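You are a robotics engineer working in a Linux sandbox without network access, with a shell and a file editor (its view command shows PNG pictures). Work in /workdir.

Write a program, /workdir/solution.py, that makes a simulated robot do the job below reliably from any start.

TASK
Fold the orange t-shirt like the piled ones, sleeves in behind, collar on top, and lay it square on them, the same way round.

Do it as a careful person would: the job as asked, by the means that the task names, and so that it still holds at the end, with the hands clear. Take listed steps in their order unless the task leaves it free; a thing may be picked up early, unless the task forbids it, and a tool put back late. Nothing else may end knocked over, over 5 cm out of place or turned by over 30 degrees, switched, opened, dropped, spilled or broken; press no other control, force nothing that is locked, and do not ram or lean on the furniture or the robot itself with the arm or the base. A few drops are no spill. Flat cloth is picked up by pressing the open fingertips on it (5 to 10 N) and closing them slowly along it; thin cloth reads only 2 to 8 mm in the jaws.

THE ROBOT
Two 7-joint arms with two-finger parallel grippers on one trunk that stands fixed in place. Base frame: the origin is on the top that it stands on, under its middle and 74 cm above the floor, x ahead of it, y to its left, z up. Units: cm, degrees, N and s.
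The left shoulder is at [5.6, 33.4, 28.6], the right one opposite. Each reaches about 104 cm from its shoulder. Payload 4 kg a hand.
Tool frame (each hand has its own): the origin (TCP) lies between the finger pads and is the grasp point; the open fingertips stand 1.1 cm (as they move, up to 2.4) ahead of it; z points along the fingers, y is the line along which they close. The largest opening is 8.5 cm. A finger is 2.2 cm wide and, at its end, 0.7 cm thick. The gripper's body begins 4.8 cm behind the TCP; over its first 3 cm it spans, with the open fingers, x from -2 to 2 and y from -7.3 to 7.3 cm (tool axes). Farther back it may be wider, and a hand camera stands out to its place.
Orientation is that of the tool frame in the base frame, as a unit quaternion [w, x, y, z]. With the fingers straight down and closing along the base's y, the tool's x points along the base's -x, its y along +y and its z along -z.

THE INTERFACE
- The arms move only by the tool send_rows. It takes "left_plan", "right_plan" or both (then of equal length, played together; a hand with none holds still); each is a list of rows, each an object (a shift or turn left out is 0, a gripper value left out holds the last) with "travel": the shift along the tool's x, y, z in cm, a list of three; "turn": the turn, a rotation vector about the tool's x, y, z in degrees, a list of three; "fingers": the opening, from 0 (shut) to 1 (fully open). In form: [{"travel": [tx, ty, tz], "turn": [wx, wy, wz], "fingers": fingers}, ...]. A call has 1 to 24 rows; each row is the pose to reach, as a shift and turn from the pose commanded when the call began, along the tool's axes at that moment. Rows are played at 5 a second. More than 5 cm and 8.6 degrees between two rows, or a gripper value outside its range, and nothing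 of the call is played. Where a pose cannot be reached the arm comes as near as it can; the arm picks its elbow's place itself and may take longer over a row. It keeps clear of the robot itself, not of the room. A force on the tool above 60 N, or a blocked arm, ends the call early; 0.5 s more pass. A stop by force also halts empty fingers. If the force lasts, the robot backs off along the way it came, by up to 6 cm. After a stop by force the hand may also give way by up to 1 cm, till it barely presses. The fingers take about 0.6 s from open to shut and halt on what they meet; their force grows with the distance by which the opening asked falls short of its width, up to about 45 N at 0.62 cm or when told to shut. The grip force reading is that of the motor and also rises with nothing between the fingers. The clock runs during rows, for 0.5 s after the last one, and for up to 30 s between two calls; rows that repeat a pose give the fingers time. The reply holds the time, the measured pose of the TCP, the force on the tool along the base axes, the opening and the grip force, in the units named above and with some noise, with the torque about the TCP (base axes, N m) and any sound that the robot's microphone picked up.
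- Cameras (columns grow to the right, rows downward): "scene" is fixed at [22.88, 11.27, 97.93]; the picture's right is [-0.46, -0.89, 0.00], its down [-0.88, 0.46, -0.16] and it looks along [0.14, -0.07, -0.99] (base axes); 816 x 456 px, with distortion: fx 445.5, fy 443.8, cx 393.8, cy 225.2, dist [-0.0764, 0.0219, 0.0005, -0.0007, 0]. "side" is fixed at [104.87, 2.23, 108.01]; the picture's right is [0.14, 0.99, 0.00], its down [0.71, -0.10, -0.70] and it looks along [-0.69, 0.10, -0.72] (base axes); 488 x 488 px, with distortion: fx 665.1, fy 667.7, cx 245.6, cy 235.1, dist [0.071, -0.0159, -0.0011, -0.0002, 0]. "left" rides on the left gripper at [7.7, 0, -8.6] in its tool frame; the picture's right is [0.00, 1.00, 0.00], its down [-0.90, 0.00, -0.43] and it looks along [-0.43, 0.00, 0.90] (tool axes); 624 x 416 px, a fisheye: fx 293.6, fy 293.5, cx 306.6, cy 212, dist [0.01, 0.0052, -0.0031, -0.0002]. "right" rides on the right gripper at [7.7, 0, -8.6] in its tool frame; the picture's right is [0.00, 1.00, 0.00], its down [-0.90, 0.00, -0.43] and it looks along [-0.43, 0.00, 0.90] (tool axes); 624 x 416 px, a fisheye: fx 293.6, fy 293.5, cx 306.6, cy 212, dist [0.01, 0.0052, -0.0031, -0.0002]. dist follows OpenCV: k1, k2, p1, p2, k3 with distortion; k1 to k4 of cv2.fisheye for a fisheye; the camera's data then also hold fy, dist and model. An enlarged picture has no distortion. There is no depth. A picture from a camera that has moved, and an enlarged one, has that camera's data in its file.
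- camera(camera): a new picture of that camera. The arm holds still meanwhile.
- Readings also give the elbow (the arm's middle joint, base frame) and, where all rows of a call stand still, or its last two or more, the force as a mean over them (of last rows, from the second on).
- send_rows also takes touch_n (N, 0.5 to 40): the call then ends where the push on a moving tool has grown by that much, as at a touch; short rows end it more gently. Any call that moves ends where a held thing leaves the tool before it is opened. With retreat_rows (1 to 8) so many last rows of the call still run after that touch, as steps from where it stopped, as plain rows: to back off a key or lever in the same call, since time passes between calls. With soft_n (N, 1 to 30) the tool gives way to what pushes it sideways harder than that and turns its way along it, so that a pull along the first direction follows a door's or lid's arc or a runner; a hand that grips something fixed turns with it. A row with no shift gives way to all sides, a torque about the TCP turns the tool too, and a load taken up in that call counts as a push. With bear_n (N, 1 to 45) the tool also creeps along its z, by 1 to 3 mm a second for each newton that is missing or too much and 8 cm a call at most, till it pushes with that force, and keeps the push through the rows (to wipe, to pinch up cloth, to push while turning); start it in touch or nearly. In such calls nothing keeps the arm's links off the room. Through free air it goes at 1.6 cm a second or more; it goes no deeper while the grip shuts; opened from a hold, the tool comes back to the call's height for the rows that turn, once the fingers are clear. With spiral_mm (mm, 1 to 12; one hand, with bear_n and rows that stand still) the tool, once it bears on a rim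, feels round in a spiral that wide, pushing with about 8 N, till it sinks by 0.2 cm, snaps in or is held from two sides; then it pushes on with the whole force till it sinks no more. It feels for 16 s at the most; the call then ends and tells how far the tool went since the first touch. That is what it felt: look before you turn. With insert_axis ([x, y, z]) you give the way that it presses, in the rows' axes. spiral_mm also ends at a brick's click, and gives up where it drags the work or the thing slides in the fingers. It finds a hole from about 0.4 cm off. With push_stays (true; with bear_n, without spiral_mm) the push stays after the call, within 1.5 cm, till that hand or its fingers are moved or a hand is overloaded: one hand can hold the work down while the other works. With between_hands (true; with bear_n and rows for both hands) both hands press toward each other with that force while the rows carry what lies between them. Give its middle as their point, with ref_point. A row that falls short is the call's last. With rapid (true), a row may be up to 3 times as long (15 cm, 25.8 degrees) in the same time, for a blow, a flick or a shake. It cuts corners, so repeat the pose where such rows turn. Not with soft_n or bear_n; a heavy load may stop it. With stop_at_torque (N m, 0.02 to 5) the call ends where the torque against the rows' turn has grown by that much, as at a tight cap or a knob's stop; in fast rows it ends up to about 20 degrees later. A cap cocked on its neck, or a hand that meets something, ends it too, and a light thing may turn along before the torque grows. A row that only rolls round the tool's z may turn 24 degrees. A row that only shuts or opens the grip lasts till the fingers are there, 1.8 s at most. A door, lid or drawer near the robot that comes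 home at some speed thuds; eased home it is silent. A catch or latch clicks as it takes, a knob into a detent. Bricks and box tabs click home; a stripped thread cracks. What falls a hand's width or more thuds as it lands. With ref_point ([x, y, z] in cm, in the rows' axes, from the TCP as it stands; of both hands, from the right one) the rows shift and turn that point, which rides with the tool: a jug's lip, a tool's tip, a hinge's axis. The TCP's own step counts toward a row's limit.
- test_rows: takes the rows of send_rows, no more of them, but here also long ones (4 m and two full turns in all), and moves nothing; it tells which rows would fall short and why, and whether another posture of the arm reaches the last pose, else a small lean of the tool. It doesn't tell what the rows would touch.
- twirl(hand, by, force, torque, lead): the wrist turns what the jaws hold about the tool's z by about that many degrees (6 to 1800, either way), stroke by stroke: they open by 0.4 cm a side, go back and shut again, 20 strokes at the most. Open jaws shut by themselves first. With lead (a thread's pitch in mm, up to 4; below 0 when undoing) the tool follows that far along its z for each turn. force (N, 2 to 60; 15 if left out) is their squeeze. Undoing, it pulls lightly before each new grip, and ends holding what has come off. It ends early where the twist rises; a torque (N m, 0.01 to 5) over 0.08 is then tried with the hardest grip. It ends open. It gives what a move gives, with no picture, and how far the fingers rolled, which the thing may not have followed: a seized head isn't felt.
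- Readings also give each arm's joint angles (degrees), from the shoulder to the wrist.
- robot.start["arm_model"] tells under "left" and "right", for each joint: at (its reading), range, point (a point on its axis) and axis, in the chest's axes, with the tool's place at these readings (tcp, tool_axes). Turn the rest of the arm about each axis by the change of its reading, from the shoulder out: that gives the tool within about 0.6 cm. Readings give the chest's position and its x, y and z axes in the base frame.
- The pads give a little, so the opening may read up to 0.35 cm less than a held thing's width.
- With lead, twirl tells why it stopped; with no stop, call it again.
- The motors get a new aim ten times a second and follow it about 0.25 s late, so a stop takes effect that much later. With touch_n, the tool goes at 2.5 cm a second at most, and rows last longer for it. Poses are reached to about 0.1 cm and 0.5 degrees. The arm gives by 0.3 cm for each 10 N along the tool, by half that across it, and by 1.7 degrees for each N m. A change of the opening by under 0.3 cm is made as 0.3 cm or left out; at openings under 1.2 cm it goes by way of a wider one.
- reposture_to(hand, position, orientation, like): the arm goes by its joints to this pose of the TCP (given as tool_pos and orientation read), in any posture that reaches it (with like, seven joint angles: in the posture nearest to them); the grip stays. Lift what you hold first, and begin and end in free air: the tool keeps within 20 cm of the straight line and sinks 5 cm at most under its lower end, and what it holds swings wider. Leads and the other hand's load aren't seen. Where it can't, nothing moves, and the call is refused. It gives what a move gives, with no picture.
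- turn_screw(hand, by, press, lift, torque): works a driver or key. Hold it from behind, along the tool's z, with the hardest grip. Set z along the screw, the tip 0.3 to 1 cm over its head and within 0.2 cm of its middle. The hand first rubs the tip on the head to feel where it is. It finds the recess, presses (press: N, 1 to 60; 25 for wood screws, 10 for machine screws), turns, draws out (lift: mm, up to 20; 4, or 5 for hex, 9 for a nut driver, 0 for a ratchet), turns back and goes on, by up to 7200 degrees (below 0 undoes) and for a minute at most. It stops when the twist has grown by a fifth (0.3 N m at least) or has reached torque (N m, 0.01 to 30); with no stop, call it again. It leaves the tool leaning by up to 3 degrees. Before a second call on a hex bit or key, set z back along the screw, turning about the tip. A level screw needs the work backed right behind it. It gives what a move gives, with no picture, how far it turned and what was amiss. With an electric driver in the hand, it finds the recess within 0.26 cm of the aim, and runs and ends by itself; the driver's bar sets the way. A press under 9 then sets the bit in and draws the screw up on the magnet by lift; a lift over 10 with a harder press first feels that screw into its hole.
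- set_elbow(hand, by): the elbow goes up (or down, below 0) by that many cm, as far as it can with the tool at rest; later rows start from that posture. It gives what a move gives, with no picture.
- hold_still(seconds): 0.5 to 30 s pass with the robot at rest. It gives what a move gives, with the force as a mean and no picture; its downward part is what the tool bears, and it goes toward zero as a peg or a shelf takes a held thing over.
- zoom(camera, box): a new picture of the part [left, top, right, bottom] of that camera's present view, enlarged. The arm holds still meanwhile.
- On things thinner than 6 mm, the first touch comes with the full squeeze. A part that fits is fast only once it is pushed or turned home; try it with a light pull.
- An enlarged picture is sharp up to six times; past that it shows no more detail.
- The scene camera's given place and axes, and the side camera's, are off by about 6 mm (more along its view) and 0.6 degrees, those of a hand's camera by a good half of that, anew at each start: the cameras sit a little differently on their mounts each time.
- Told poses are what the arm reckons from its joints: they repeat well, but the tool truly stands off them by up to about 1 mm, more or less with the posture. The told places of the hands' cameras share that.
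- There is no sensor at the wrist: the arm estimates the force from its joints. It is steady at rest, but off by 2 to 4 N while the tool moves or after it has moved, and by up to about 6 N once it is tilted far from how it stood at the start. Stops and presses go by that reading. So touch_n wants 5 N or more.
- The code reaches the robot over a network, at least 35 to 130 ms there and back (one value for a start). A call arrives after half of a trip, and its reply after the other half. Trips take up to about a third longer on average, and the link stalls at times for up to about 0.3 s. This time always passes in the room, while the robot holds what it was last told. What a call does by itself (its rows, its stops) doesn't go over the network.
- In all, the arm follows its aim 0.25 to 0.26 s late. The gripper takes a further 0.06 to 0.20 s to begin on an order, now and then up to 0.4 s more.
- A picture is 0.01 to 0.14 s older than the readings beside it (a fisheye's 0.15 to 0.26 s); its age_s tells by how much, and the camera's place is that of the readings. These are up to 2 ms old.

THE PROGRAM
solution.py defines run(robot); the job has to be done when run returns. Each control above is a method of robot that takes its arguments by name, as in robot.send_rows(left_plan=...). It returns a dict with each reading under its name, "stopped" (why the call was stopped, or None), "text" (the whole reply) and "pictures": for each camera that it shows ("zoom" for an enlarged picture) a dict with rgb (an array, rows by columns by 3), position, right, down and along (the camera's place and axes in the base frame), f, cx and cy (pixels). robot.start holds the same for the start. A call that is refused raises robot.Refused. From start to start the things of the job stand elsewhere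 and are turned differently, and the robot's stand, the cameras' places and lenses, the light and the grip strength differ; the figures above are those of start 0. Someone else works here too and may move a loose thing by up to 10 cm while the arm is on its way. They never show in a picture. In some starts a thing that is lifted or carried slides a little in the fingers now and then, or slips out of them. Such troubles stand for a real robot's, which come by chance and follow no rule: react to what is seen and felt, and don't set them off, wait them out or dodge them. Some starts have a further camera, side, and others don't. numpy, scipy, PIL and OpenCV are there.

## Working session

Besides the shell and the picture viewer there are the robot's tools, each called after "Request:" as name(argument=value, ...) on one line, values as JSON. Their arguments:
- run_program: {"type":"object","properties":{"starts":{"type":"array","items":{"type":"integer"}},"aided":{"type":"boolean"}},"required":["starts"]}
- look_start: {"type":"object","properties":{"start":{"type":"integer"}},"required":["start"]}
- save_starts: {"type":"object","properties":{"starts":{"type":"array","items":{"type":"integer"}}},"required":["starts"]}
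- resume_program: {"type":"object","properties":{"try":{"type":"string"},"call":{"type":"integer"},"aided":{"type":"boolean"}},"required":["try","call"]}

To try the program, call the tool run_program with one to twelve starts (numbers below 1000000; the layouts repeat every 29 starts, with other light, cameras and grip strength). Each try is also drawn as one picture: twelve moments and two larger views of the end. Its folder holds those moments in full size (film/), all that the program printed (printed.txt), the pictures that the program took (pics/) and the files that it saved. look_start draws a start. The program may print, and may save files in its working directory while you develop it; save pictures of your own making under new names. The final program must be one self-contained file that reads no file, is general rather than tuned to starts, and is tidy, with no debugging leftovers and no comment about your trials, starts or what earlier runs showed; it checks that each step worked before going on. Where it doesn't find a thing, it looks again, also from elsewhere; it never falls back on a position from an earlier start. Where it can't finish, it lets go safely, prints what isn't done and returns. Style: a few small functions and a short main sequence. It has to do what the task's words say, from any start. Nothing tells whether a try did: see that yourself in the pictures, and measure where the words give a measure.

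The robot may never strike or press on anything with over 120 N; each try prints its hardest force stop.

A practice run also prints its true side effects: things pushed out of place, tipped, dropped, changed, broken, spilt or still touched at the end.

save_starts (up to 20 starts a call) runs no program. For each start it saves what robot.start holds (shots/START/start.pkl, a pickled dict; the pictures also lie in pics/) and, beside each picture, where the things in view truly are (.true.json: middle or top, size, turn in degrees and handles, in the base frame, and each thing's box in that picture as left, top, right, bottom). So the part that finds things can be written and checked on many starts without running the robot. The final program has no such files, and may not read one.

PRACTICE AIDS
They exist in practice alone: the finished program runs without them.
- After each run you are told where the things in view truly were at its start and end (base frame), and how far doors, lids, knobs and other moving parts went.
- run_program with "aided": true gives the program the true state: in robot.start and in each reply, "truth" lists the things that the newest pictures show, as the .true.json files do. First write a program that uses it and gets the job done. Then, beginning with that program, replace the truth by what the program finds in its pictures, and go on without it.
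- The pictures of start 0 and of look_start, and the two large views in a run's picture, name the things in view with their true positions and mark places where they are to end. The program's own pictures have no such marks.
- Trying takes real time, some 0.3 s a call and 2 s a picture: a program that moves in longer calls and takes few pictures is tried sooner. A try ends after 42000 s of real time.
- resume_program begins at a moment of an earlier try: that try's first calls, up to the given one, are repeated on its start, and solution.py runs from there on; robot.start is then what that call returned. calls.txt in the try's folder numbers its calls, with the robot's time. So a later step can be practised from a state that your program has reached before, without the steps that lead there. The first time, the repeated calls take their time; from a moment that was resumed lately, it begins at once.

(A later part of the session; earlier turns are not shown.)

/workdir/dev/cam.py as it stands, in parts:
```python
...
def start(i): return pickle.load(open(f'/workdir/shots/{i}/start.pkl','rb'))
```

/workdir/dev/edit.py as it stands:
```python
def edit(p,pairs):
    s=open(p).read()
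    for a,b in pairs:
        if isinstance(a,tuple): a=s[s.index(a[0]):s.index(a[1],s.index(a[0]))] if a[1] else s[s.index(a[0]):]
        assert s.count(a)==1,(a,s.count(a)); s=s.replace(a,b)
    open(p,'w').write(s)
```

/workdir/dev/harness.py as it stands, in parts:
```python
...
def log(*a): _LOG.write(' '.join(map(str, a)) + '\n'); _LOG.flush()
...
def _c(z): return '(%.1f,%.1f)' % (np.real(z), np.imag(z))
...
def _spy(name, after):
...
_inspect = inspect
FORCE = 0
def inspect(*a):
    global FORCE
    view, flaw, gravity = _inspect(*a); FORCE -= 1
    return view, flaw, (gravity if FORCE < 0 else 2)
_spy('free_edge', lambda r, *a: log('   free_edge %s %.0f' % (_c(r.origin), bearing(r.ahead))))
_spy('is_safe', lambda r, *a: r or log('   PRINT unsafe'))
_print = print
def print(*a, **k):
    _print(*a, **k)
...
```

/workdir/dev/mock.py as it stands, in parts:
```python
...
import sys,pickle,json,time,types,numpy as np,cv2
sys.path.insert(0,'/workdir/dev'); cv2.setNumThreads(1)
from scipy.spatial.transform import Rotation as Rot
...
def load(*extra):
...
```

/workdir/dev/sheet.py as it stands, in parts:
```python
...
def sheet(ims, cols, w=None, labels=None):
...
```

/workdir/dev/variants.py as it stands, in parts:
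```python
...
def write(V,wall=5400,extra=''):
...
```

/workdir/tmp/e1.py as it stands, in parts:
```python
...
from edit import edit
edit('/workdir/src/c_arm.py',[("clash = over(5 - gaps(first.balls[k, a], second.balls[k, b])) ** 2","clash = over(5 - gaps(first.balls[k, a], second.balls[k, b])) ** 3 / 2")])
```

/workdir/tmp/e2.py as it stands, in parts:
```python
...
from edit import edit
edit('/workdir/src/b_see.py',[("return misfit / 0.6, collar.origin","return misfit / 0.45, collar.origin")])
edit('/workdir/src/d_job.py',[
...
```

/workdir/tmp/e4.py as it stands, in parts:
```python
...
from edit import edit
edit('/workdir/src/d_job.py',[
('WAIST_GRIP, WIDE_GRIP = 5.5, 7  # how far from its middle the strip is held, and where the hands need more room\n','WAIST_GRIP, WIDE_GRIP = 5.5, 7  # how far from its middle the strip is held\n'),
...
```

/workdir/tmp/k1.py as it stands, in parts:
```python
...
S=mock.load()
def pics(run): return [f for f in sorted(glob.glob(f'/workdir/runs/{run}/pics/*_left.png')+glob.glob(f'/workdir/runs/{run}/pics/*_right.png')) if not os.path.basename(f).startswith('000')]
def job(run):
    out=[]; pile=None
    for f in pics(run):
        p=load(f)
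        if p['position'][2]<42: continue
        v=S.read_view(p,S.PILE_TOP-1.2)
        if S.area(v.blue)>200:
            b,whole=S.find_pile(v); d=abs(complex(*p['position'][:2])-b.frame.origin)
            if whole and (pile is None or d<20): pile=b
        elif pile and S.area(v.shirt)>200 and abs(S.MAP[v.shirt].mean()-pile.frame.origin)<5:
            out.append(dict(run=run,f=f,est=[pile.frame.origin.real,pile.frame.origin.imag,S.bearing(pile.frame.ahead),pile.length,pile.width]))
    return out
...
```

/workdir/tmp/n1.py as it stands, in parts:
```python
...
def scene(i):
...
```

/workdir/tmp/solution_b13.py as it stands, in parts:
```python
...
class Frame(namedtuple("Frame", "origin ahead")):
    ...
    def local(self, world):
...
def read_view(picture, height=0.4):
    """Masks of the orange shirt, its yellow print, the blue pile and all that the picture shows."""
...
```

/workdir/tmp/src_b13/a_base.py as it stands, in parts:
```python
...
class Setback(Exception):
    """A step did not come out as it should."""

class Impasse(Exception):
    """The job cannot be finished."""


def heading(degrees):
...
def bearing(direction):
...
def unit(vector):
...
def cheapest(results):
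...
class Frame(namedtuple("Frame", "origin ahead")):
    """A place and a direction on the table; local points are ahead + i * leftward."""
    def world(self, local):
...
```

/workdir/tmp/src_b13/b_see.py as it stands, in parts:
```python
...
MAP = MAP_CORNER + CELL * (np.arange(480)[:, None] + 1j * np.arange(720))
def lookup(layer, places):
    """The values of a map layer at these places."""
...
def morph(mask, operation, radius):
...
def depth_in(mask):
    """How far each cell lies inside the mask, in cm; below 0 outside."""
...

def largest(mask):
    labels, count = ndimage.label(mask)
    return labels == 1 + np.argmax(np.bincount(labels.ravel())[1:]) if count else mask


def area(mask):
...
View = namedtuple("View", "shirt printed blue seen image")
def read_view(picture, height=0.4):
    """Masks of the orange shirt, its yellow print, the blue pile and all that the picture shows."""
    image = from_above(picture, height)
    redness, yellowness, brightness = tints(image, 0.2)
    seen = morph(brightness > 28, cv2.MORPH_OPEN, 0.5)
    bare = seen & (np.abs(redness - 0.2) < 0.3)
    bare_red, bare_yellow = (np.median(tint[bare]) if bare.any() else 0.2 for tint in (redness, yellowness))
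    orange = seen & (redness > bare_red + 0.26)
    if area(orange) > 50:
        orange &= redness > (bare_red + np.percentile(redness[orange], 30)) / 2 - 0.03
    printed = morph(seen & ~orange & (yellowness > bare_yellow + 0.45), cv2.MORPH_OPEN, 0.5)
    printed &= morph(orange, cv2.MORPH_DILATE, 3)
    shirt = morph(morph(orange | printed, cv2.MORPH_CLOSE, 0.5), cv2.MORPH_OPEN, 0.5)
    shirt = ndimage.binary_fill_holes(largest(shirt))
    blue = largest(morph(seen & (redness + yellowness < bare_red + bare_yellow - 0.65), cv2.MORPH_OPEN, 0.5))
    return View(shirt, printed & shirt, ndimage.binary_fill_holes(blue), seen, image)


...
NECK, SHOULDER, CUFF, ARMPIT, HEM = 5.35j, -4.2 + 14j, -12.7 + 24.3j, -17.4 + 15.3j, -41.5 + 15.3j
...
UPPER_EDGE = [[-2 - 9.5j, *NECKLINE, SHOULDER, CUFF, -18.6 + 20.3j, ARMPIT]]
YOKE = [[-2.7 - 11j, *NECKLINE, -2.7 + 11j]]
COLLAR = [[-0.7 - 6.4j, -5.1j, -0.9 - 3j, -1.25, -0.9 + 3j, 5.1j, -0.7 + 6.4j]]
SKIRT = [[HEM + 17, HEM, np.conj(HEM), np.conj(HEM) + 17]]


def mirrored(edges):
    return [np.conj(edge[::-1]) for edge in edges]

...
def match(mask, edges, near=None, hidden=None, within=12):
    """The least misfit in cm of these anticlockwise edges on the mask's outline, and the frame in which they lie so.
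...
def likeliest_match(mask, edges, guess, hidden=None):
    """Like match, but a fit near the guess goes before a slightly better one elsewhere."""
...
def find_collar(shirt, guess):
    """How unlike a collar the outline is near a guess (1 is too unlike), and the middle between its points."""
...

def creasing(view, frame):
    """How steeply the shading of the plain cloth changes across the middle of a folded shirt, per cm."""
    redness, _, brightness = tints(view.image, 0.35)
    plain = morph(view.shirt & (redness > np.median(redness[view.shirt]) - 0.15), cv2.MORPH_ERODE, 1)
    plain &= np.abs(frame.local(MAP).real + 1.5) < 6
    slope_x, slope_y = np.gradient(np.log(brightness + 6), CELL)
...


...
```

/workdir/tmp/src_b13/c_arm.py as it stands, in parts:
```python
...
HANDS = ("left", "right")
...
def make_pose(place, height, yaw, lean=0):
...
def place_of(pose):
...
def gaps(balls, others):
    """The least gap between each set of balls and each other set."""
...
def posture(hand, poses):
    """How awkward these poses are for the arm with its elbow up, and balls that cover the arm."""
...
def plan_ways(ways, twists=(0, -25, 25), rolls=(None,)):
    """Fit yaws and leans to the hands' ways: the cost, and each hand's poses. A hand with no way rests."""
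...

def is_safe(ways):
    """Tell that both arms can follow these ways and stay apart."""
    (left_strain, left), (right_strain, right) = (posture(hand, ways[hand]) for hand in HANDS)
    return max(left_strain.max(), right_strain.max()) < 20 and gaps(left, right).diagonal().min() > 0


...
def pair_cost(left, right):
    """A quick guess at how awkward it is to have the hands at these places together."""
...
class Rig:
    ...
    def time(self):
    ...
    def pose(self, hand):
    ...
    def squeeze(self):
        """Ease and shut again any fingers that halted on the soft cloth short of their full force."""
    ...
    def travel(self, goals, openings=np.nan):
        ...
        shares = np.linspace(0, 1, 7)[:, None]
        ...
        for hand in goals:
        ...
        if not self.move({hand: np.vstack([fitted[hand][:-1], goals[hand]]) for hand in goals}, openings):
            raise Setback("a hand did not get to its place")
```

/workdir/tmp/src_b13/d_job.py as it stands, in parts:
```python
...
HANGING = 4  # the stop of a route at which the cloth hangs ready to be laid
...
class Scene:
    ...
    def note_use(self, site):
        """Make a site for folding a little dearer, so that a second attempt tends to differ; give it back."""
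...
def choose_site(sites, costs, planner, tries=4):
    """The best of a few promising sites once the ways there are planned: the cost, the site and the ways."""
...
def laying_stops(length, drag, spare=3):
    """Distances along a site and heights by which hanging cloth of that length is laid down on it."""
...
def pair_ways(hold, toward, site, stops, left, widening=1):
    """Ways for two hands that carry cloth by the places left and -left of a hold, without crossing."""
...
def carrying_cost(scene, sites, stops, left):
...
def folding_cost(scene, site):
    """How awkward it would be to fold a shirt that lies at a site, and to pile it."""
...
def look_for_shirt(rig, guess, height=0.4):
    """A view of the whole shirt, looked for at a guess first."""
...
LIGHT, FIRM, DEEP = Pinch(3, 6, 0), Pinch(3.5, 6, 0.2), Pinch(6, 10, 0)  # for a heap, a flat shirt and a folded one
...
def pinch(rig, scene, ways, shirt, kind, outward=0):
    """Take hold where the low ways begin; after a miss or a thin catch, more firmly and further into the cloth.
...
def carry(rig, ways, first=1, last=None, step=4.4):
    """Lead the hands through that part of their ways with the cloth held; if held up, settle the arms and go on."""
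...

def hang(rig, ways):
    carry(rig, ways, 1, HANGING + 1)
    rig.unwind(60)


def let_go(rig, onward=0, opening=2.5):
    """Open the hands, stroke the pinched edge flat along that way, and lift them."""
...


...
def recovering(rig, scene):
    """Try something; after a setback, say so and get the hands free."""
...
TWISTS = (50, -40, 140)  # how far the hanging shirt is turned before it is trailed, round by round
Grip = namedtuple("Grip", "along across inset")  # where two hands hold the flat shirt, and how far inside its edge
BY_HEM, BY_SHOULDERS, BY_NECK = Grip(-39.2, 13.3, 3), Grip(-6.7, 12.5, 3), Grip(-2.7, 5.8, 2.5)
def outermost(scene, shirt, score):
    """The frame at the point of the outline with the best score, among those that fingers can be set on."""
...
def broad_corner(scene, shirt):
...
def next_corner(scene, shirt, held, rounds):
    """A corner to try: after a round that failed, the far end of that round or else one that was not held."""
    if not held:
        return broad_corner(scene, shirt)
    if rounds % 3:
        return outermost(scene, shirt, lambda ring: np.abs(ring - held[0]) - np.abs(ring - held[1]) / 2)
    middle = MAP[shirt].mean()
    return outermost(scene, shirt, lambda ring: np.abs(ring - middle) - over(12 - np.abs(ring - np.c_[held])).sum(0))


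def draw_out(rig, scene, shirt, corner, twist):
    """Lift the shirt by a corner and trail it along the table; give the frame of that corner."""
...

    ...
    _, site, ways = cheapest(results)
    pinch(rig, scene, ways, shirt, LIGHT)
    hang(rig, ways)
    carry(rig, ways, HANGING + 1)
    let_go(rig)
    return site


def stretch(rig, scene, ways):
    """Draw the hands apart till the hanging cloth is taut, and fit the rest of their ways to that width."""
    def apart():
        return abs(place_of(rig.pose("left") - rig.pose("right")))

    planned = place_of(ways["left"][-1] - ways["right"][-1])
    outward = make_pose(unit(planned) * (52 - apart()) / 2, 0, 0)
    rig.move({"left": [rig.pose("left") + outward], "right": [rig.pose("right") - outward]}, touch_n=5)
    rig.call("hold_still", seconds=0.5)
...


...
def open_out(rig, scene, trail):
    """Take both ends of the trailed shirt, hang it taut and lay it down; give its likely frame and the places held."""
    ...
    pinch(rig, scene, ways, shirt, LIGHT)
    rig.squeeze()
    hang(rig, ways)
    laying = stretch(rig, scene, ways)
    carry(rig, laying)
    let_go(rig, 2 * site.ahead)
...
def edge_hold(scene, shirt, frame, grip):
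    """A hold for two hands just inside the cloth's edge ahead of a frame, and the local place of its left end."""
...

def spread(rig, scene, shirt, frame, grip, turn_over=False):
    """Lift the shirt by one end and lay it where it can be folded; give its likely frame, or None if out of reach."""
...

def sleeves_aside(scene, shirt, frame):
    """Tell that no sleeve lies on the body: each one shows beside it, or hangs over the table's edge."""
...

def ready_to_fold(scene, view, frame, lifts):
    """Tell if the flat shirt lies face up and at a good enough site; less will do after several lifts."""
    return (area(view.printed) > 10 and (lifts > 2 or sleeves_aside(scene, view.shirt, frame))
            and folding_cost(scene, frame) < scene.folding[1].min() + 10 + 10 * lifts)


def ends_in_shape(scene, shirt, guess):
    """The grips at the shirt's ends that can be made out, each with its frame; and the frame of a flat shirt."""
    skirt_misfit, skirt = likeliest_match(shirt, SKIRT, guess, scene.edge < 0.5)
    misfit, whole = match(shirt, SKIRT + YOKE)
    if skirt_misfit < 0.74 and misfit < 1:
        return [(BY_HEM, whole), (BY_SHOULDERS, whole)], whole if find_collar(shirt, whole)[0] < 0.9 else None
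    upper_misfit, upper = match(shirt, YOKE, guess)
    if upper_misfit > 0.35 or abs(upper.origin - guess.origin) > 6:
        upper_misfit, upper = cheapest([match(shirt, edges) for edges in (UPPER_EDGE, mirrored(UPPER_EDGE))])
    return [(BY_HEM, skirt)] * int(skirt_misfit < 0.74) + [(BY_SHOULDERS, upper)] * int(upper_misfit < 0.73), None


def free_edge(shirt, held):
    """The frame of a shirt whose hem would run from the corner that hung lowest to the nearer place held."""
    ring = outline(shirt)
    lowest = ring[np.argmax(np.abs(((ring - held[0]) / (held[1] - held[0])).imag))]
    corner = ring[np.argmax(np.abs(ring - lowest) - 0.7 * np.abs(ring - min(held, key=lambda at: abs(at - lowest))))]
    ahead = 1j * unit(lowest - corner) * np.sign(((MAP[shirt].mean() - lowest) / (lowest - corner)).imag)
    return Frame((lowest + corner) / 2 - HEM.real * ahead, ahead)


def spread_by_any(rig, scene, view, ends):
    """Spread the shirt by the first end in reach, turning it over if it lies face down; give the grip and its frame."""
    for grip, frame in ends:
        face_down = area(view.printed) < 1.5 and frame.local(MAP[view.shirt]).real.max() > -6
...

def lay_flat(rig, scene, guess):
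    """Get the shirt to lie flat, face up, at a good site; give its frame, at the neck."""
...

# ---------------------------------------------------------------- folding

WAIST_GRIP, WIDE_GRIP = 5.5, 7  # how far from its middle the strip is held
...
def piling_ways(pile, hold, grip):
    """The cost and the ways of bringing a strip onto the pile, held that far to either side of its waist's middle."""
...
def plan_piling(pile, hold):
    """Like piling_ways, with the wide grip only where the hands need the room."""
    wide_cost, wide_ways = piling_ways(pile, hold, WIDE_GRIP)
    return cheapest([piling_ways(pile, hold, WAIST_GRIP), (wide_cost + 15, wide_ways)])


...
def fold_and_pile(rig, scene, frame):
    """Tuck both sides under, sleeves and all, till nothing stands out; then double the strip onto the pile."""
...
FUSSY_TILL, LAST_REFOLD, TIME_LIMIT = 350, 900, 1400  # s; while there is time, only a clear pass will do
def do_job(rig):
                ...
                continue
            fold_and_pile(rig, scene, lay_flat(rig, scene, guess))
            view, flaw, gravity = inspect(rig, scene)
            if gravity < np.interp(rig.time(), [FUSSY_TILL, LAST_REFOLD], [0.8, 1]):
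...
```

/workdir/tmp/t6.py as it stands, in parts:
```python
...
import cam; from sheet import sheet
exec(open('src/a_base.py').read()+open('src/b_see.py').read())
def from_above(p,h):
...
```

```bash
cd /workdir && cat > tmp/e26.py <<'EOF'
import sys; sys.path.insert(0,'/workdir/dev')
from edit import edit
edit('src/a_base.py',[('''class Impasse(Exception):''','''class Blocked(Setback):
    """A hand did not get to its place."""


class Impasse(Exception):''')])
edit('src/b_see.py',[
('''def largest(mask):
    labels, count = ndimage.label(mask)
    return labels == 1 + np.argmax(np.bincount(labels.ravel())[1:]) if count else mask
''','''def largest(mask, weights):
    """The patch of a mask that weighs the most."""
    labels, count = ndimage.label(mask)
    return labels == 1 + np.argmax(np.bincount(labels.ravel(), weights.ravel())[1:]) if count else mask
'''),
('''    seen = morph(brightness > 28, cv2.MORPH_OPEN, 0.5)
''','''    redness *= np.interp(brightness, [200, 255], [1, 1.5])  # glare washes the red out
    seen = morph(brightness > 28, cv2.MORPH_OPEN, 0.5)
'''),
('''    shirt = ndimage.binary_fill_holes(largest(shirt))
    blue = largest(morph(seen & (redness + yellowness < bare_red + bare_yellow - 0.65), cv2.MORPH_OPEN, 0.5))
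    return View(shirt, printed & shirt, ndimage.binary_fill_holes(blue), seen, image)
''','''    blue = morph(seen & (redness + yellowness < bare_red + bare_yellow - 0.65), cv2.MORPH_OPEN, 0.5)
    shirt, blue = (ndimage.binary_fill_holes(largest(mask, brightness ** 2)) for mask in (shirt, blue))
    return View(shirt, printed & shirt, blue, seen, image)
'''),
('''SKIRT = [[HEM + 17, HEM, np.conj(HEM), np.conj(HEM) + 17]]
''','''SKIRT = [[HEM + 17, HEM, np.conj(HEM), np.conj(HEM) + 17]]
PRINT = -13.4
CORE = np.add.outer(np.linspace(-4, -37, 12), np.linspace(-8j, 8j, 5)).ravel()
BEYOND = np.add.outer([4, -46], [-6j, 0, 6j]).ravel()
'''),
('''def creasing(view, frame):''','''def frame_by_print(view):
    """The frame that runs from the print down the length of the cloth; None if print and cloth do not fit that."""
    if area(view.printed) < 10:
        return None
    ways, depth = heading(np.arange(0, 360, 3))[:, None], depth_in(view.shirt)
    frames = Frame(MAP[view.printed].mean() - PRINT * ways, ways)
    core, beyond = (lookup(depth, frames.world(points)) for points in (CORE, BEYOND))
    k = np.argmax(np.clip(core, -4, 8).mean(1) - np.maximum(beyond, -2).mean(1) / 2)
    return Frame(frames.origin[k, 0], ways[k, 0]) if (core[k] > 0).mean() > 0.87 else None


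def print_fits(view, frame):
    """Tell that the print, if it shows, lies where it would on a flat shirt in that frame."""
    return area(view.printed) < 10 or abs(MAP[view.printed].mean() - frame.world(PRINT)) < 2.8


def creasing(view, frame):'''),
])
edit('src/c_arm.py',[
('''def is_safe(ways):
    """Tell that both arms can follow these ways and stay apart."""
    (left_strain, left), (right_strain, right) = (posture(hand, ways[hand]) for hand in HANDS)
    return max(left_strain.max(), right_strain.max()) < 20 and gaps(left, right).diagonal().min() > 0
''','''def least_gap(ways):
    """How close the arms come to each other on these ways."""
    return gaps(*(posture(hand, ways[hand])[1] for hand in HANDS)).diagonal().min()


def is_safe(ways):
    """Tell that both arms can follow these ways and stay apart."""
    return all(posture(hand, ways[hand])[0].max() < 20 for hand in HANDS) and least_gap(ways) > 0
'''),
('''raise Setback("a hand did not get to its place")''','''raise Blocked("a hand did not get to its place")'''),
])
edit('src/d_job.py',[
('''def let_go(rig, onward''','''def hang_and_lay(rig, ways, step=4.4):
    hang(rig, ways)
    carry(rig, ways, HANGING + 1, step=step)


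def let_go(rig, onward'''),
('''    pinch(rig, scene, ways, shirt, LIGHT)
    hang(rig, ways)
    carry(rig, ways, HANGING + 1)
''','''    pinch(rig, scene, ways, shirt, LIGHT)
    hang_and_lay(rig, ways)
'''),
('''    hang(rig, ways)
    carry(rig, ways, HANGING + 1, step=2.5)
    let_go(rig, -2.5''','''    hang_and_lay(rig, ways, step=2.5)
    let_go(rig, -2.5'''),
('''def stretch(rig, scene, ways):
    """Draw the hands apart till the hanging cloth is taut, and fit the rest of their ways to that width."""
    def apart():
        return abs(place_of(rig.pose("left") - rig.pose("right")))

    planned = place_of(ways["left"][-1] - ways["right"][-1])
    outward = make_pose(unit(planned) * (52 - apart()) / 2, 0, 0)
''','''def hang_taut(rig, scene, ways, widest):
    """Lift the cloth and draw the hands apart till it is taut; give the rest of their ways, fitted to that width."""
    def apart():
        return abs(place_of(rig.pose("left") - rig.pose("right")))

    rig.squeeze()
    hang(rig, ways)
    planned = place_of(ways["left"][-1] - ways["right"][-1])
    outward = make_pose(unit(planned) * (widest - apart()) / 2, 0, 0)
'''),
('''    rig.squeeze()
    hang(rig, ways)
    laying = stretch(rig, scene, ways)
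''','''    laying = hang_taut(rig, scene, ways, 52)
'''),
('''    if not held:
        return broad_corner(scene, shirt)
    if rounds % 3:
        return outermost(scene, shirt, lambda ring: np.abs(ring - held[0]) - np.abs(ring - held[1]) / 2)
''','''    if not held:
        return broad_corner(scene, shirt)
    if rounds % 3:
        return outermost(scene, shirt, lambda ring: np.abs(ring - held[0]) - np.abs(ring - held[-1]) / 2)
'''),
])
s=open('src/d_job.py').read()
a=s.index('def spread(rig'); b=s.index('def sleeves_aside')
s=s[:a]+'''def plan_spreading(scene, hold, across, grip, turn_over, widening):
    """The best site and ways for laying the shirt down by a hold at one end, so that it can be folded there."""
    from_middle, (flats, folding), results = grip.along - HEM.real / 2, scene.folding, []
    toward, hold = -hold.ahead, Frame(hold.origin, -hold.ahead if turn_over else hold.ahead)
    sites = Frame(flats.world(grip.along), np.sign(from_middle) * flats.ahead)
    stops = laying_stops(abs(from_middle) - HEM.real / 2, 3, 5)
    for left in (across, -across):
        def planner(site):
            return plan_ways(pair_ways(hold, toward, site, stops, left, widening), (0, -25, 25, -55, 55))

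        carrying = carrying_cost(scene, sites, stops, left * widening) + pair_cost(hold.world(left), hold.world(-left))
        results.append(choose_site(sites, folding + 0.3 * carrying, planner, 6))
    return cheapest(results)[1:]


def spread(rig, scene, shirt, frame, grip, turn_over=False):
    """Lift the shirt by one end and lay it where it can be folded; give its likely frame, or None if out of reach."""
    end = np.sign(grip.along - HEM.real / 2)
    hold, across = edge_hold(scene, shirt, Frame(frame.origin, end * frame.ahead), grip)
    gathered = grip is BY_HEM and abs(across) < grip.across - GATHERED
    site, ways = plan_spreading(scene, hold, across, grip, turn_over, grip.across / abs(across) if gathered else 1)
    if not is_safe(ways):
        return None
    try:
        pinch(rig, scene, ways, shirt, FIRM, hold.ahead)
    except Blocked:
        return None
    if gathered:
        carry(rig, hang_taut(rig, scene, ways, 2 * grip.across + 1))
    else:
        hang_and_lay(rig, ways)
    let_go(rig, 4 * site.ahead)
    return scene.note_use(Frame(site.world(-end * grip.along), end * site.ahead))


'''+s[b:]
a=s.index('def ready_to_fold'); b=s.index('def free_edge')
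s=s[:a]+'''def ready_to_fold(scene, view, frame, lifts):
    """Tell if the spread shirt lies face up and at a good enough site; less will do after several lifts."""
    return (lifts > 0 and area(view.printed) > 10 and (lifts > 2 or sleeves_aside(scene, view.shirt, frame))
            and folding_cost(scene, frame) < scene.folding[1].min() + 10 + 10 * lifts)


def ends_in_shape(scene, view, guess):
    """The grips at the shirt's ends that can be made out, each with its frame; and the frame of a flat shirt."""
    shirt = view.shirt
    skirt_misfit, skirt = likeliest_match(shirt, SKIRT, guess, scene.edge < 0.5)
    misfit, whole = match(shirt, SKIRT + YOKE)
    if skirt_misfit < 0.74 and misfit < 1 and print_fits(view, whole):
        return [(BY_HEM, whole), (BY_SHOULDERS, whole)], whole if find_collar(shirt, whole)[0] < 0.9 else None
    upper_misfit, upper = match(shirt, YOKE, guess)
    if upper_misfit > 0.35 or abs(upper.origin - guess.origin) > 6:
        upper_misfit, upper = cheapest([match(shirt, edges) for edges in (UPPER_EDGE, mirrored(UPPER_EDGE))])
    ends = [(BY_HEM, skirt)] * int(skirt_misfit < 0.74) + [(BY_SHOULDERS, upper)] * int(upper_misfit < 0.73)
    return ends + ends_by_print(view), None


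def ends_by_print(view):
    """The grips at the ends of a shirt that is out of shape but lies lengthwise with its print up."""
    frame = frame_by_print(view)
    if not frame:
        return []
    hem_shows = lookup(view.shirt, frame.world(np.array([-36 + 7j, -36 - 7j]))).all()
    return ([(BY_HEM, frame)] * int(hem_shows) + [(BY_SHOULDERS, frame)])[::HEM_FIRST]


'''+s[b:]
a=s.index('def lay_flat'); b=s.index('# ---------------------------------------------------------------- folding')
s=s[:a]+'''def worth_trying(view, ends, held, lifts):
    """The ends by which to lift a shirt that is not yet flat: by turns, and each twice in a round at the most."""
    if area(view.shirt) < 600:
        return []
    if len(held) == 2 and not lifts:
        return ends + [(BY_HEM, free_edge(view.shirt, held))]
    return sorted((end for end in ends if lifts.count(end[0]) < 2), key=lambda end: [end[0]] == lifts[-1:])


def lay_flat(rig, scene, guess):
    """Get the shirt to lie flat, face up, at a good site; give its frame, at the neck."""
    held, rounds, lifts = [], 0, []
    while rig.time() < TIME_LIMIT:
        with recovering(rig, scene):
            view = look_for_shirt(rig, guess.world(-21))
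            ends, flat = ends_in_shape(scene, view, guess)
            if flat and ready_to_fold(scene, view, flat, len(lifts)):
                return flat
            grip, laid = spread_by_any(rig, scene, view, ends if flat else worth_trying(view, ends, held, lifts))
            if laid:
                guess, lifts = laid, lifts + [grip]
                continue
            corner, twist = next_corner(scene, view.shirt, held, rounds), TWISTS[rounds % 3]
            held, rounds, lifts = [corner.origin] * (rounds > 0), rounds + 1, []
            guess, held = open_out(rig, scene, draw_out(rig, scene, view.shirt, corner, twist))
    raise Impasse("the shirt would not lie flat")


'''+s[b:]
open('src/d_job.py','w').write(s)
edit('src/d_job.py',[
('''Grip = namedtuple(''','''GATHERED = 1.2  # a hem whose holds are each that much nearer its middle than they should be is drawn taut
HEM_FIRST = 1
Grip = namedtuple('''),
('''    wide_cost, wide_ways = piling_ways(pile, hold, WIDE_GRIP)
    return cheapest([piling_ways(pile, hold, WAIST_GRIP), (wide_cost + 15, wide_ways)])
''','''    (cost, ways), (wide_cost, wide_ways) = (piling_ways(pile, hold, grip) for grip in (WAIST_GRIP, WIDE_GRIP))
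    return min(cost, wide_cost + 15), wide_ways if wide_cost + 15 < cost and least_gap(ways) < 1.8 else ways
'''),
('''            fold_and_pile(rig, scene, lay_flat(rig, scene, guess))
''','''            guess = lay_flat(rig, scene, guess)
            fold_and_pile(rig, scene, guess)
'''),
])
EOF
python3 tmp/e26.py && awk 'length>120 {print FILENAME": "FNR}' src/*.py; grep -n "largest\|stretch" src/*.py; sed -n 1,200p dev/mock.py | grep -n "def load" -A14; cat dev/build.py
```

```text
src/b_see.py:31:def largest(mask, weights):
src/b_see.py:84:    shirt, blue = (ndimage.binary_fill_holes(largest(mask, brightness ** 2)) for mask in (shirt, blue))
12:def load(*extra):
13-    S=types.ModuleType('S'); exec(compile(build.build(*extra),'solution.py','exec'),S.__dict__); return S
14-def heap(k,seed):
15-    f='/workdir/tmp/heap_%s_%d.pkl'%(''.join(c for c in str(k) if c.isalnum()),seed)
16-    if not os.path.exists(f):
17-        b=Bench(**k); b.posts=[]; b.c.flat(0,1,True); rng=np.random.default_rng(seed); g=-15+20.5j
18-        b.pinch({'left':P(g,0,rng.uniform(-40,40))}); y=b.p['left'][3]; j=lambda:complex(*rng.normal(size=2))*4
19-        b.go({'left':P(np.array([g-8j,-15,-15+j(),-15+j(),-15+j(),-15,-15+16j]),[30,58,45,33,22,14,1.5],y+np.array([0,1,2,3,3,3,3])*rng.uniform(-40,40))})
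20-        b.go({'left':b.p['left']+P(0,np.array([0,10]),0)},3); b.wait(1); pickle.dump(b.c.x.copy(),open(f,'wb'))
21-    return pickle.load(open(f,'rb'))
22-def rect(S,top):
23-    ring=S.outline(top); ring=ring[(ring.real>S.MAP.real.min()+1)&(np.abs(ring.imag)<88)&(ring.real<98)]; best=None
24-    for a in heading(np.arange(-45,45,.5)):
25-        q=xy(S.MAP[::2,::2][top[::2,::2]]/a); lo,hi=q.min(0),q.max(0); r=xy(ring/a); e=np.minimum(np.abs(r-lo),np.abs(r-hi)).min(1).mean()
26-        if best is None or e<best[0]: best=e,complex(*(lo+hi)/2)*a,a,*(hi-lo)/2
import sys
src=''.join(open('/workdir/src/'+f).read() for f in ('a_base.py','b_see.py','c_arm.py','d_job.py'))
def build(*extra): return src+''.join('\n\n'+open('/workdir/dev/'+e).read() for e in extra)
if __name__=='__main__': open('/workdir/solution.py','w').write(build(*sys.argv[1:]))
```

```bash
cd /workdir && cat > tmp/e27.py <<'EOF'
s=open('src/d_job.py').read()
a=s.index('def spread_by_any'); b=s.index('def worth_trying')
s=s[:a]+'''def spread_by_any(rig, scene, view, ends, lifts):
    """Spread the shirt by the first end in reach, face up, and add the grips tried to the lifts; give its frame."""
    for grip, frame in ends:
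        lifts.append(grip)
        face_down = area(view.printed) < 1.5 and frame.local(MAP[view.shirt]).real.max() > -6
        laid = spread(rig, scene, view.shirt, frame, grip, face_down)
        if laid:
            return laid
    return None


'''+s[b:]
a=s.index('def lay_flat'); b=s.index('# ---------------------------------------------------------------- folding')
s=s[:a]+'''def lay_flat(rig, scene, guess):
    """Get the shirt to lie flat, face up, at a good site; give its frame, at the neck."""
    held, rounds, lifts = [], 0, []
    for attempt in itertools.takewhile(lambda _: rig.time() < TIME_LIMIT, range(60)):
        with recovering(rig, scene):
            view = look_for_shirt(rig, guess.world(-21))
            ends, flat = ends_in_shape(scene, view, guess)
            if flat and ready_to_fold(scene, view, flat, len(lifts)):
                return flat
            laid = spread_by_any(rig, scene, view, ends if flat else worth_trying(view, ends, held, lifts), lifts)
            if laid:
                guess = laid
                continue
            corner = next_corner(scene, view.shirt, held, rounds)
            held, lifts = [corner.origin] if attempt else [], []
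            guess, held = open_out(rig, scene, draw_out(rig, scene, view.shirt, corner, TWISTS[rounds % 3]))
            rounds += 1
    raise Impasse("the shirt would not lie flat")


'''+s[b:]
open('src/d_job.py','w').write(s)
EOF
python3 tmp/e27.py; awk 'length>120 {print FILENAME": "FNR}' src/*.py
cat > tmp/q6.py <<'EOF'
"""old against new read_view on many pictures"""
import sys,types; sys.path.insert(0,'/workdir/dev'); sys.path.insert(0,'/workdir/tmp')
from k1 import *
Old=types.ModuleType('O'); exec(open('/workdir/tmp/solution_b13.py').read(),Old.__dict__)
def job(f):
    p=load(f); a,b=Old.read_view(p),S.read_view(p)
    return f,p['position'][2],S.area(a.shirt),S.area(b.shirt),S.area(a.shirt!=b.shirt),S.area(a.blue),S.area(b.blue),S.area(a.blue!=b.blue),S.area(a.printed),S.area(b.printed)
F=[f for d in sorted(glob.glob('/workdir/runs/02[2-5]_start*')) for f in pics(os.path.basename(d))[:34]]
print(len(F))
with Pool(2) as P: R=P.map(job,F,16)
pickle.dump(R,open('/workdir/tmp/q6.pkl','wb'))
hi=[r for r in R if r[1]>42]; lo=[r for r in R if r[1]<=42]
for name,Q in (('hi',hi),('lo',lo)):
    print(name,len(Q),'shirt diff pct',np.percentile([r[4] for r in Q],[50,75,90,97]),'blue',np.percentile([r[7] for r in Q],[50,90,97]))
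    for r in sorted(Q,key=lambda r:-max(r[4],r[7],3*abs(r[8]-r[9])))[:22]: print('  ',r[0][14:].replace('/pics',''),np.round(r[1:]).astype(int))
EOF
time python3 tmp/q6.py
```

```text
1323
hi 647 shirt diff pct [0.125   1.4375  5.525   8.74125] blue [0.      0.25    0.66375]
   022_start500/030_right.png [ 58 550 551   0  76  44 120   0   0]
   024_start577/139_left.png [ 58 531 536   4  34   7  40  56  55]
   025_start597/049_right.png [ 58 529 555  28 161 161   0  25  22]
   025_start597/090_left.png [  58 1182 1206   26  403  403    0   44   42]
   025_start597/055_left.png [ 57 539 559  23 408 409   1  24  21]
   025_start595/171_left.png [ 57 553 552   7  10  33  23  69  69]
   025_start581/163_right.png [ 58 564 564   8  12  10  22   0   0]
   025_start597/026_right.png [ 58 496 517  22 157 157   0   0   0]
   025_start597/154_left.png [  58 1007 1024   19  410  411    1   53   50]
   025_start597/121_left.png [  58 1276 1288   15  408  408    0   45   43]
   024_start553/100_right.png [  57 1373 1363   15  399  399    0   49   49]
   025_start597/106_left.png [  58 1195 1207   14  406  407    1   44   42]
   025_start597/137_left.png [  58 1277 1288   14  408  408    0   48   46]
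   024_start577/078_right.png [  57 1407 1416   12  408  409    0   51   49]
   025_start597/011_left.png [ 57 347 357  12 407 408   1   0   0]
   022_start511/141_left.png [ 57 494 497   6  20  32  12  60  58]
   025_start597/005_left.png [ 60 307 317  12 397 398   0   0   0]
   023_start538/074_left.png [  58 1266 1269   10  392  392    0   49   48]
   024_start553/079_right.png [  58 1196 1191   10  399  399    0   48   47]
   025_start597/070_right.png [ 58 570 580   9 163 163   0  18  16]
   024_start567/135_right.png [  58 1066 1075    9   42   42    0   53   50]
   022_start511/117_left.png [ 57 797 787   9 397 398   1  49  48]
lo 676 shirt diff pct [ 0.25      2.        5.65625  20.796875] blue [0.       0.1875   1.796875]
   024_start553/121_right.png [  18 1028 1022   15  373  136  509   54   54]
   025_start595/129_right.png [  22 1049 1063   15  322   58  381   35   34]
   025_start597/030_right.png [ 21 198 138 336   0   0   0   0   0]
   024_start572/033_left.png [ 23 285 285   0 164 138 302   0   0]
   025_start597/052_right.png [ 21 148 145 293   0   0   0   0   0]
   022_start514/078_left.png [ 23 404 404   1 144 140 284   0   0]
   024_start577/184_right.png [ 22 244 429 186   0   0   0   0   0]
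   024_start578/056_right.png [ 20 714 714   0  93  90 184   0   0]
   022_start500/121_right.png [ 26 792 792   1  94  89 182  51  51]
   022_start499/096_right.png [  20  843 1007  164  452  451    1   62   62]
   024_start553/032_right.png [ 22 353 350   4  64  49 113   0   0]
   024_start577/099_right.png [ 20 867 949  82 494 507  14  53  54]
   024_start567/100_right.png [  21 1199 1256   65  487  487    1   29   30]
   023_start538/177_right.png [ 23 562 626  64 511 511   0  26  26]
   024_start577/143_right.png [ 22 589 651  62  13  13   0  54  54]
   023_start526/079_right.png [  21 1082 1083    0   31   28   59   48   48]
   025_start597/093_left.png [ 23 788 842  54 344 344   0  24  22]
   024_start577/033_right.png [ 22 411 462  52 106 118  12   0   0]
   025_start597/156_left.png [ 21 306 351  50 420 424   4  40  38]
   025_start597/109_left.png [  21 1077 1123   46   21   21    0   25   27]
   023_start545/033_right.png [ 22 470 515  44   0   0   0   0   0]
   025_start597/110_right.png [ 16 630 666  36   0   0   0  33  32]
real	1m38.205s
user	2m51.534s
sys	0m19.584s
```

```bash
cd /workdir && md5sum solution.py && cat > tmp/q7.py <<'EOF'
"""old (blue) against new (green) shirt outline"""
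import sys,types; sys.path.insert(0,'/workdir/dev'); sys.path.insert(0,'/workdir/tmp')
from k1 import *
Old=types.ModuleType('O'); exec(open('/workdir/tmp/solution_b13.py').read(),Old.__dict__)
R=pickle.load(open('/workdir/tmp/q6.pkl','rb'))
hi=sorted([r for r in R if r[1]>42],key=lambda r:-r[4])[:12]; lo=sorted([r for r in R if r[1]<=42],key=lambda r:-r[4])[:12]
ims=[];labs=[]
for r in hi+lo:
    p=load(r[0]); a,b=Old.read_view(p),S.read_view(p); im=b.image.copy()
    for m,c in((a.shirt,(0,0,255)),(b.shirt,(0,255,0))):
        cv2.drawContours(im,cv2.findContours(m.astype(np.uint8),cv2.RETR_EXTERNAL,cv2.CHAIN_APPROX_NONE)[0],-1,c,1)
    i,j=np.argwhere(a.shirt|b.shirt).mean(0).astype(int); im=np.pad(im,((140,140),(140,140),(0,0)))[i:i+280,j:j+280]
    ims.append(np.ascontiguousarray(im[::-1,::-1,::-1])); labs.append(r[0][23:26]+' '+os.path.basename(r[0])[:5])
cv2.imwrite('/workdir/tmp/a.png',sheet(ims,6,None,labs))
EOF
python3 tmp/q7.py; grep -n "def lay_flat" -A22 src/d_job.py
```

```text
f669859f22fc56b14cb962ad0e9929ec  solution.py
581:def lay_flat(rig, scene, guess):
582-    """Get the shirt to lie flat, face up, at a good site; give its frame, at the neck."""
583-    held, rounds, lifts = [], 0, []
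584-    for attempt in itertools.takewhile(lambda _: rig.time() < TIME_LIMIT, range(60)):
585-        with recovering(rig, scene):
586-            view = look_for_shirt(rig, guess.world(-21))
587-            ends, flat = ends_in_shape(scene, view, guess)
588-            if flat and ready_to_fold(scene, view, flat, len(lifts)):
589-                return flat
590-            laid = spread_by_any(rig, scene, view, ends if flat else worth_trying(view, ends, held, lifts), lifts)
591-            if laid:
592-                guess = laid
593-                continue
594-            corner = next_corner(scene, view.shirt, held, rounds)
595-            held, lifts = [corner.origin] if attempt else [], []
596-            guess, held = open_out(rig, scene, draw_out(rig, scene, view.shirt, corner, TWISTS[rounds % 3]))
597-            rounds += 1
598-    raise Impasse("the shirt would not lie flat")
599-
600-
601-# ---------------------------------------------------------------- folding
602-
603-WAIST_GRIP, WIDE_GRIP = 5.5, 7  # how far from its middle the strip is held
```

View /workdir/tmp/a.png

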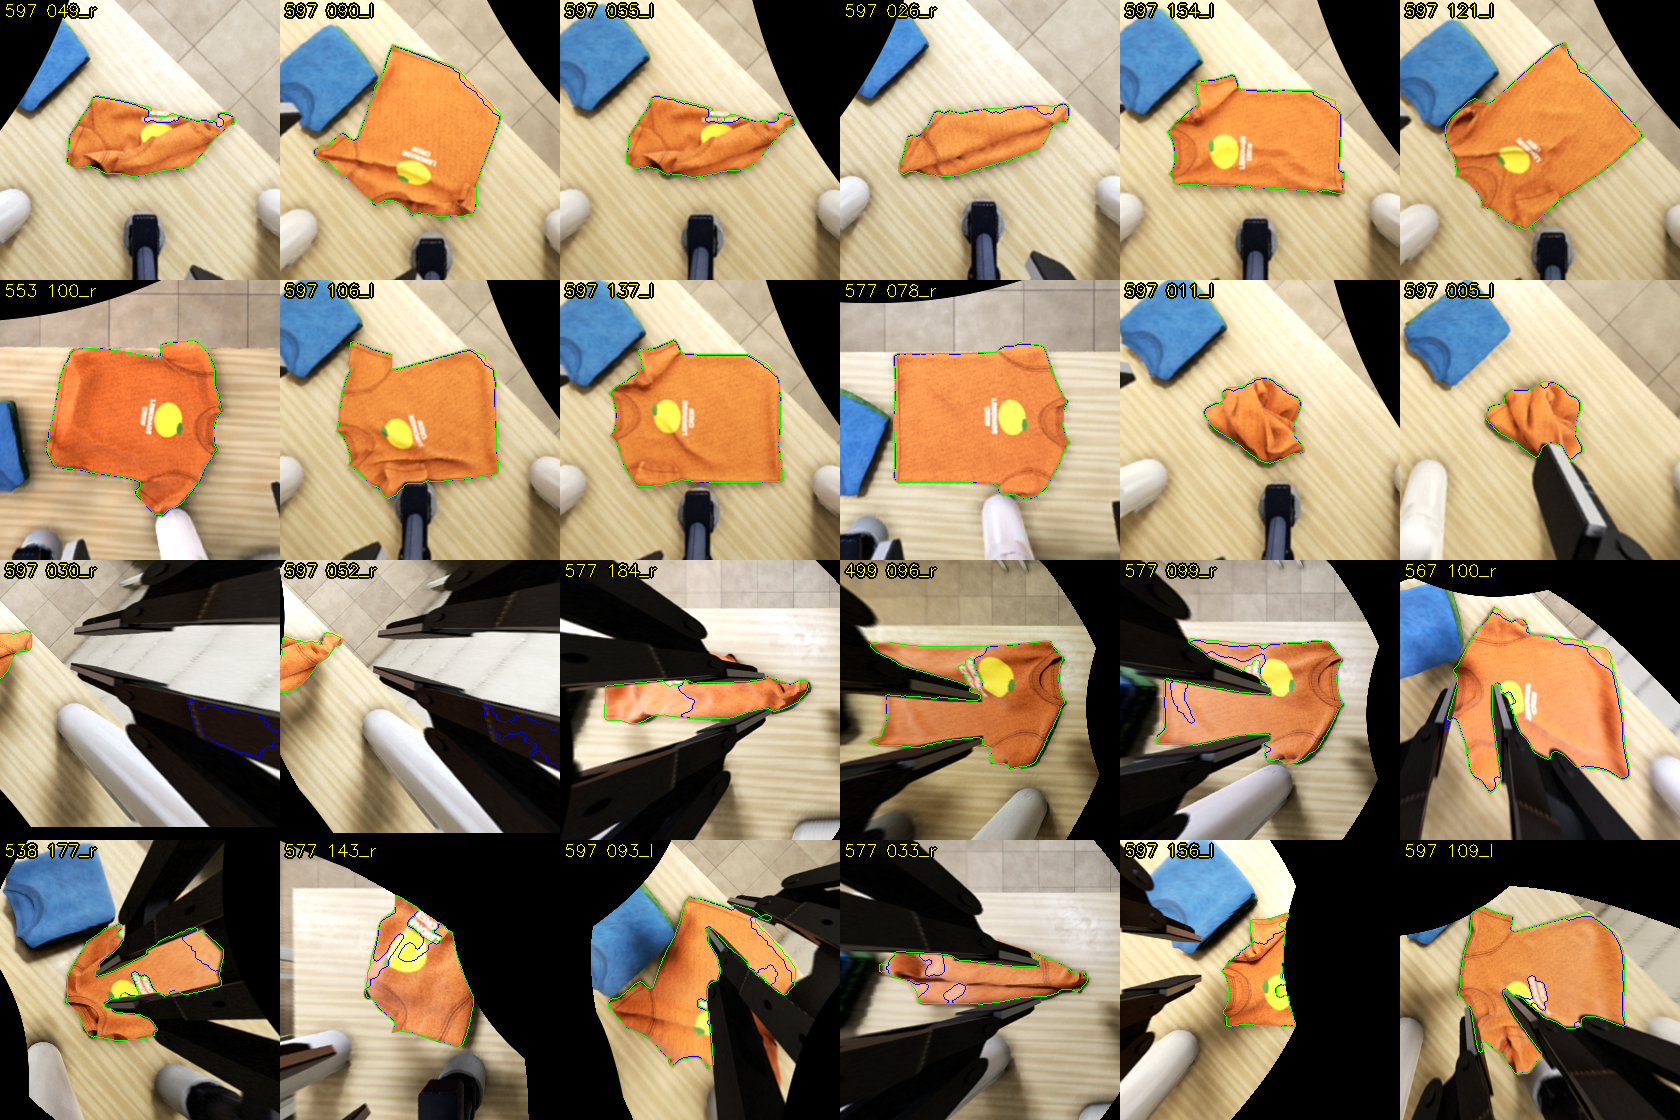

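```bash
cd /workdir && python3 - <<'EOF'
import sys; sys.path.insert(0,'/workdir/dev')
from edit import edit
edit('dev/harness.py',[
("""    global FORCE
    view, flaw, gravity = _inspect(*a); FORCE -= 1
""","""    global FORCE, HEM_FIRST
    view, flaw, gravity = _inspect(*a); FORCE -= 1
    HEM_FIRST = 1 - 2 * ((FORCE + round(a[0].robot.start['left_tool_pos'][0] * 100)) % 2); log('   PRINT hem_first', HEM_FIRST)
"""),
("""_print = print
""","""_spy('frame_by_print', lambda r, *a: log('   by_print', r and '%s %.0f' % (_c(r.origin), bearing(r.ahead))))
_spread = spread
def spread(rig, scene, shirt, frame, grip, over=False):
    log('   PRINT lift', {BY_HEM: 'H', BY_SHOULDERS: 'S', BY_NECK: 'N'}[grip], 'over' * int(over), 't%.0f' % rig.time())
    return _spread(rig, scene, shirt, frame, grip, over)
_spy('hang_taut', lambda r, rig, sc, w, widest: log('   PRINT taut %.1f -> %.1f of %.1f' % (abs(place_of(w['left'][0] - w['right'][0])), abs(place_of(r['left'][-1] - r['right'][-1])), widest)))
_print = print
"""),
])
EOF
sed -n 26,140p dev/mock.py | cut -c1-220 | tail -45
```

```text
                goal[h]=(p,R,r['fingers']*8.5 if 'fingers' in r else None)
            R_.append(goal); touch_n or s.audit(goal)
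            for h,(p,R,_) in goal.items():
                q=s.q[h]=s.arm[h].step(s.q[h],p,R.as_matrix(),n=3); s.note('elbow',abs(np.degrees(q[2])),h[0]); m=np.degrees(np.maximum(q-s.arm[h].hi,s.arm[h].lo-q)); s.note('limit',m.max(),h[0]+str(m.argmax()+1))
            touch_n or s.audit2()
        if getattr(s.S,'SLIP',None) and s.op==s.S.SLIP[0] and s.w.h[s.S.SLIP[1]].grab and s.st[s.S.SLIP[1]+'_tool_pos'][2]>s.S.SLIP[2]: s.w.h[s.S.SLIP[1]].grab=None; s.w.h[s.S.SLIP[1]].w=0; s.S.SLIP=None; R_=R_[:1]
        had={h for h,H in s.w.h.items() if H.grab}
        if s.w.play(R_,bool(touch_n)): s.st['stopped']='touch'
        for h,H in s.w.h.items():
            if H.grab and h not in had: s.notes.append('%s@%s'%(h[0],str(np.unique(np.round(H.grab[4]/5)*5)[:3]).replace(' ','').replace('.','')))
        return s.end()
    def camera(s,camera):
        s.begin()
        if camera in ('scene','side'): return s.end(pictures={})
        R=s.R(camera); pic={k:v for k,v in s.start['pictures'][camera].items() if k!='rgb'}
        pic.update(position=np.array(s.st[camera+'_tool_pos'])+R.apply([7.7,0,-8.6]),right=R.apply([0,1,0]),down=R.apply([-.902,0,-.431]),along=R.apply([-.431,0,.902]),x=s.w.c.x.copy())
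        if pic['position'][2]>35 and (not s.film or np.abs(s.lastx-pic['x']).max()>1.5): s.shot(); s.lastx=pic['x']
        s.end(); return dict(pictures={camera:pic},text='',stopped=None)
    def shot(s):
        pic=dict(position=np.array([30,0,3000.]),x=s.w.c.x); im=s.above(pic,0,False)[...,::-1]
        o=(s.w.c.x.max(0)+s.w.c.x.min(0))/2; r,c=int(np.clip((o[0]+20)*4,140,340)),int(np.clip((o[1]+90)*4,140,580))
        s.film.append((im[r-140:r+140,c-140:c+140][::-1,::-1].copy(),'%d %s'%(s.n,s.op+('x%d'%s.w.c.crossings())*bool(s.w.c.crossings()))))
    op=''
    def above(s,pic,height,clip=True):
        S=s.S; im=np.where(s.top[...,None],np.uint8([190,165,120]),np.uint8([150,135,115])); C=pic['position']; c=s.w.c
        def px(Q): q=C+(Q-C)*((C[2]-height)/np.maximum(C[2]-Q[...,2:],1)); return (q[...,1::-1]-[-90,-20])*4
        shape=s.pile.world(np.array([-11.2-9.2j,-11.2+9.2j,9.5+9.2j,11.2+5.3j,9.3+2j,9.3-2j,11.2-5.3j,9.5-9.2j])); cv2.fillPoly(im,[np.rint(4*px(np.c_[xy(shape),np.full(8,3.)])).astype(np.int32)],(50,100,170),shift=2)
        x=pic['x']; m,uv,n,front,pos=c.draw(np.c_[px(x),x[:,2]],480,720,x); col=c.colours(uv,n,front,pos); ok=(pos[:,2]>-1)|~s.top[m]; col=np.where(ok[:,None],col,im[m]); im[m]=col
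        Z=np.zeros(m.shape,np.float32); Z[m]=pos[:,2]; ao=np.clip(cv2.dilate(Z,np.ones((3,3)))-Z,0,1.2)*m; im=im*(1-.4*ao/1.2)[...,None]
        if clip:
            p=cam.project(pic,np.dstack([S.MAP.real,S.MAP.imag,np.full(S.MAP.shape,height)])[::2,::2]); ok=(p[...,0]>0)&(p[...,0]<624)&(p[...,1]>0)&(p[...,1]<416)&~((p[...,1]>290)&(np.abs(p[...,0]-307)<190))
            im=im*ok.repeat(2,0).repeat(2,1)[...,None]
        return im.astype(np.uint8)
    def score(s):
        b=s.w; uv,n,front,pos=b.heights(); q=(pos[:,0]+1j*pos[:,1]-b.pile[0])/b.pile[1]
        e=np.array([q.real.max()-11.45,-q.real.min()-11.45,q.imag.max()-9.45,-q.imag.min()-9.45]); top=front&(uv.real>-27)&(np.abs(uv.imag)<12)
        if top.sum()<10: return 'BAD none'
        lo,hi=np.percentile(q.imag[top],[1,99]); st=max(lo-q.imag.min(),q.imag.max()-hi); neck=(complex(*b.at(-1.7)[:2])-b.pile[0])/b.pile[1]
        ok=np.abs(e).max()<2.5 and abs(np.ptp(q.real)-22.9)<2.5 and abs(np.ptp(q.imag)-18.9)<2.5 and st<1.6 and abs(neck.imag)<2.5 and top.mean()>.85
        return '%s z%.1f L%.1f W%.1f s%.1f e%s top%.2f'%('GOOD' if ok else 'BAD',pos[:,2].max()-4.2,np.ptp(q.real),np.ptp(q.imag),st,str(e.round(1).tolist()).replace(' ',''),top.mean())
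def trial(i,kw):
    kw=dict(kw); V=kw.pop('V',0); k=CL[kw.pop('cloth',i%len(CL))]; layers=kw.pop('layers','all'); begin=kw.pop('begin',''); Mock.TMAX=kw.pop('TMAX',450); extra=kw.pop('extra',())
    S=load(*extra); S.__dict__.update(kw); m=Mock(S,i,k,layers,begin); t=time.time()
    S.print=lambda *a,**k:print(*a,**k) if k else m.notes.append('<'+' '.join(map(str,a))+'>')
    bc=S.broad_corner
```

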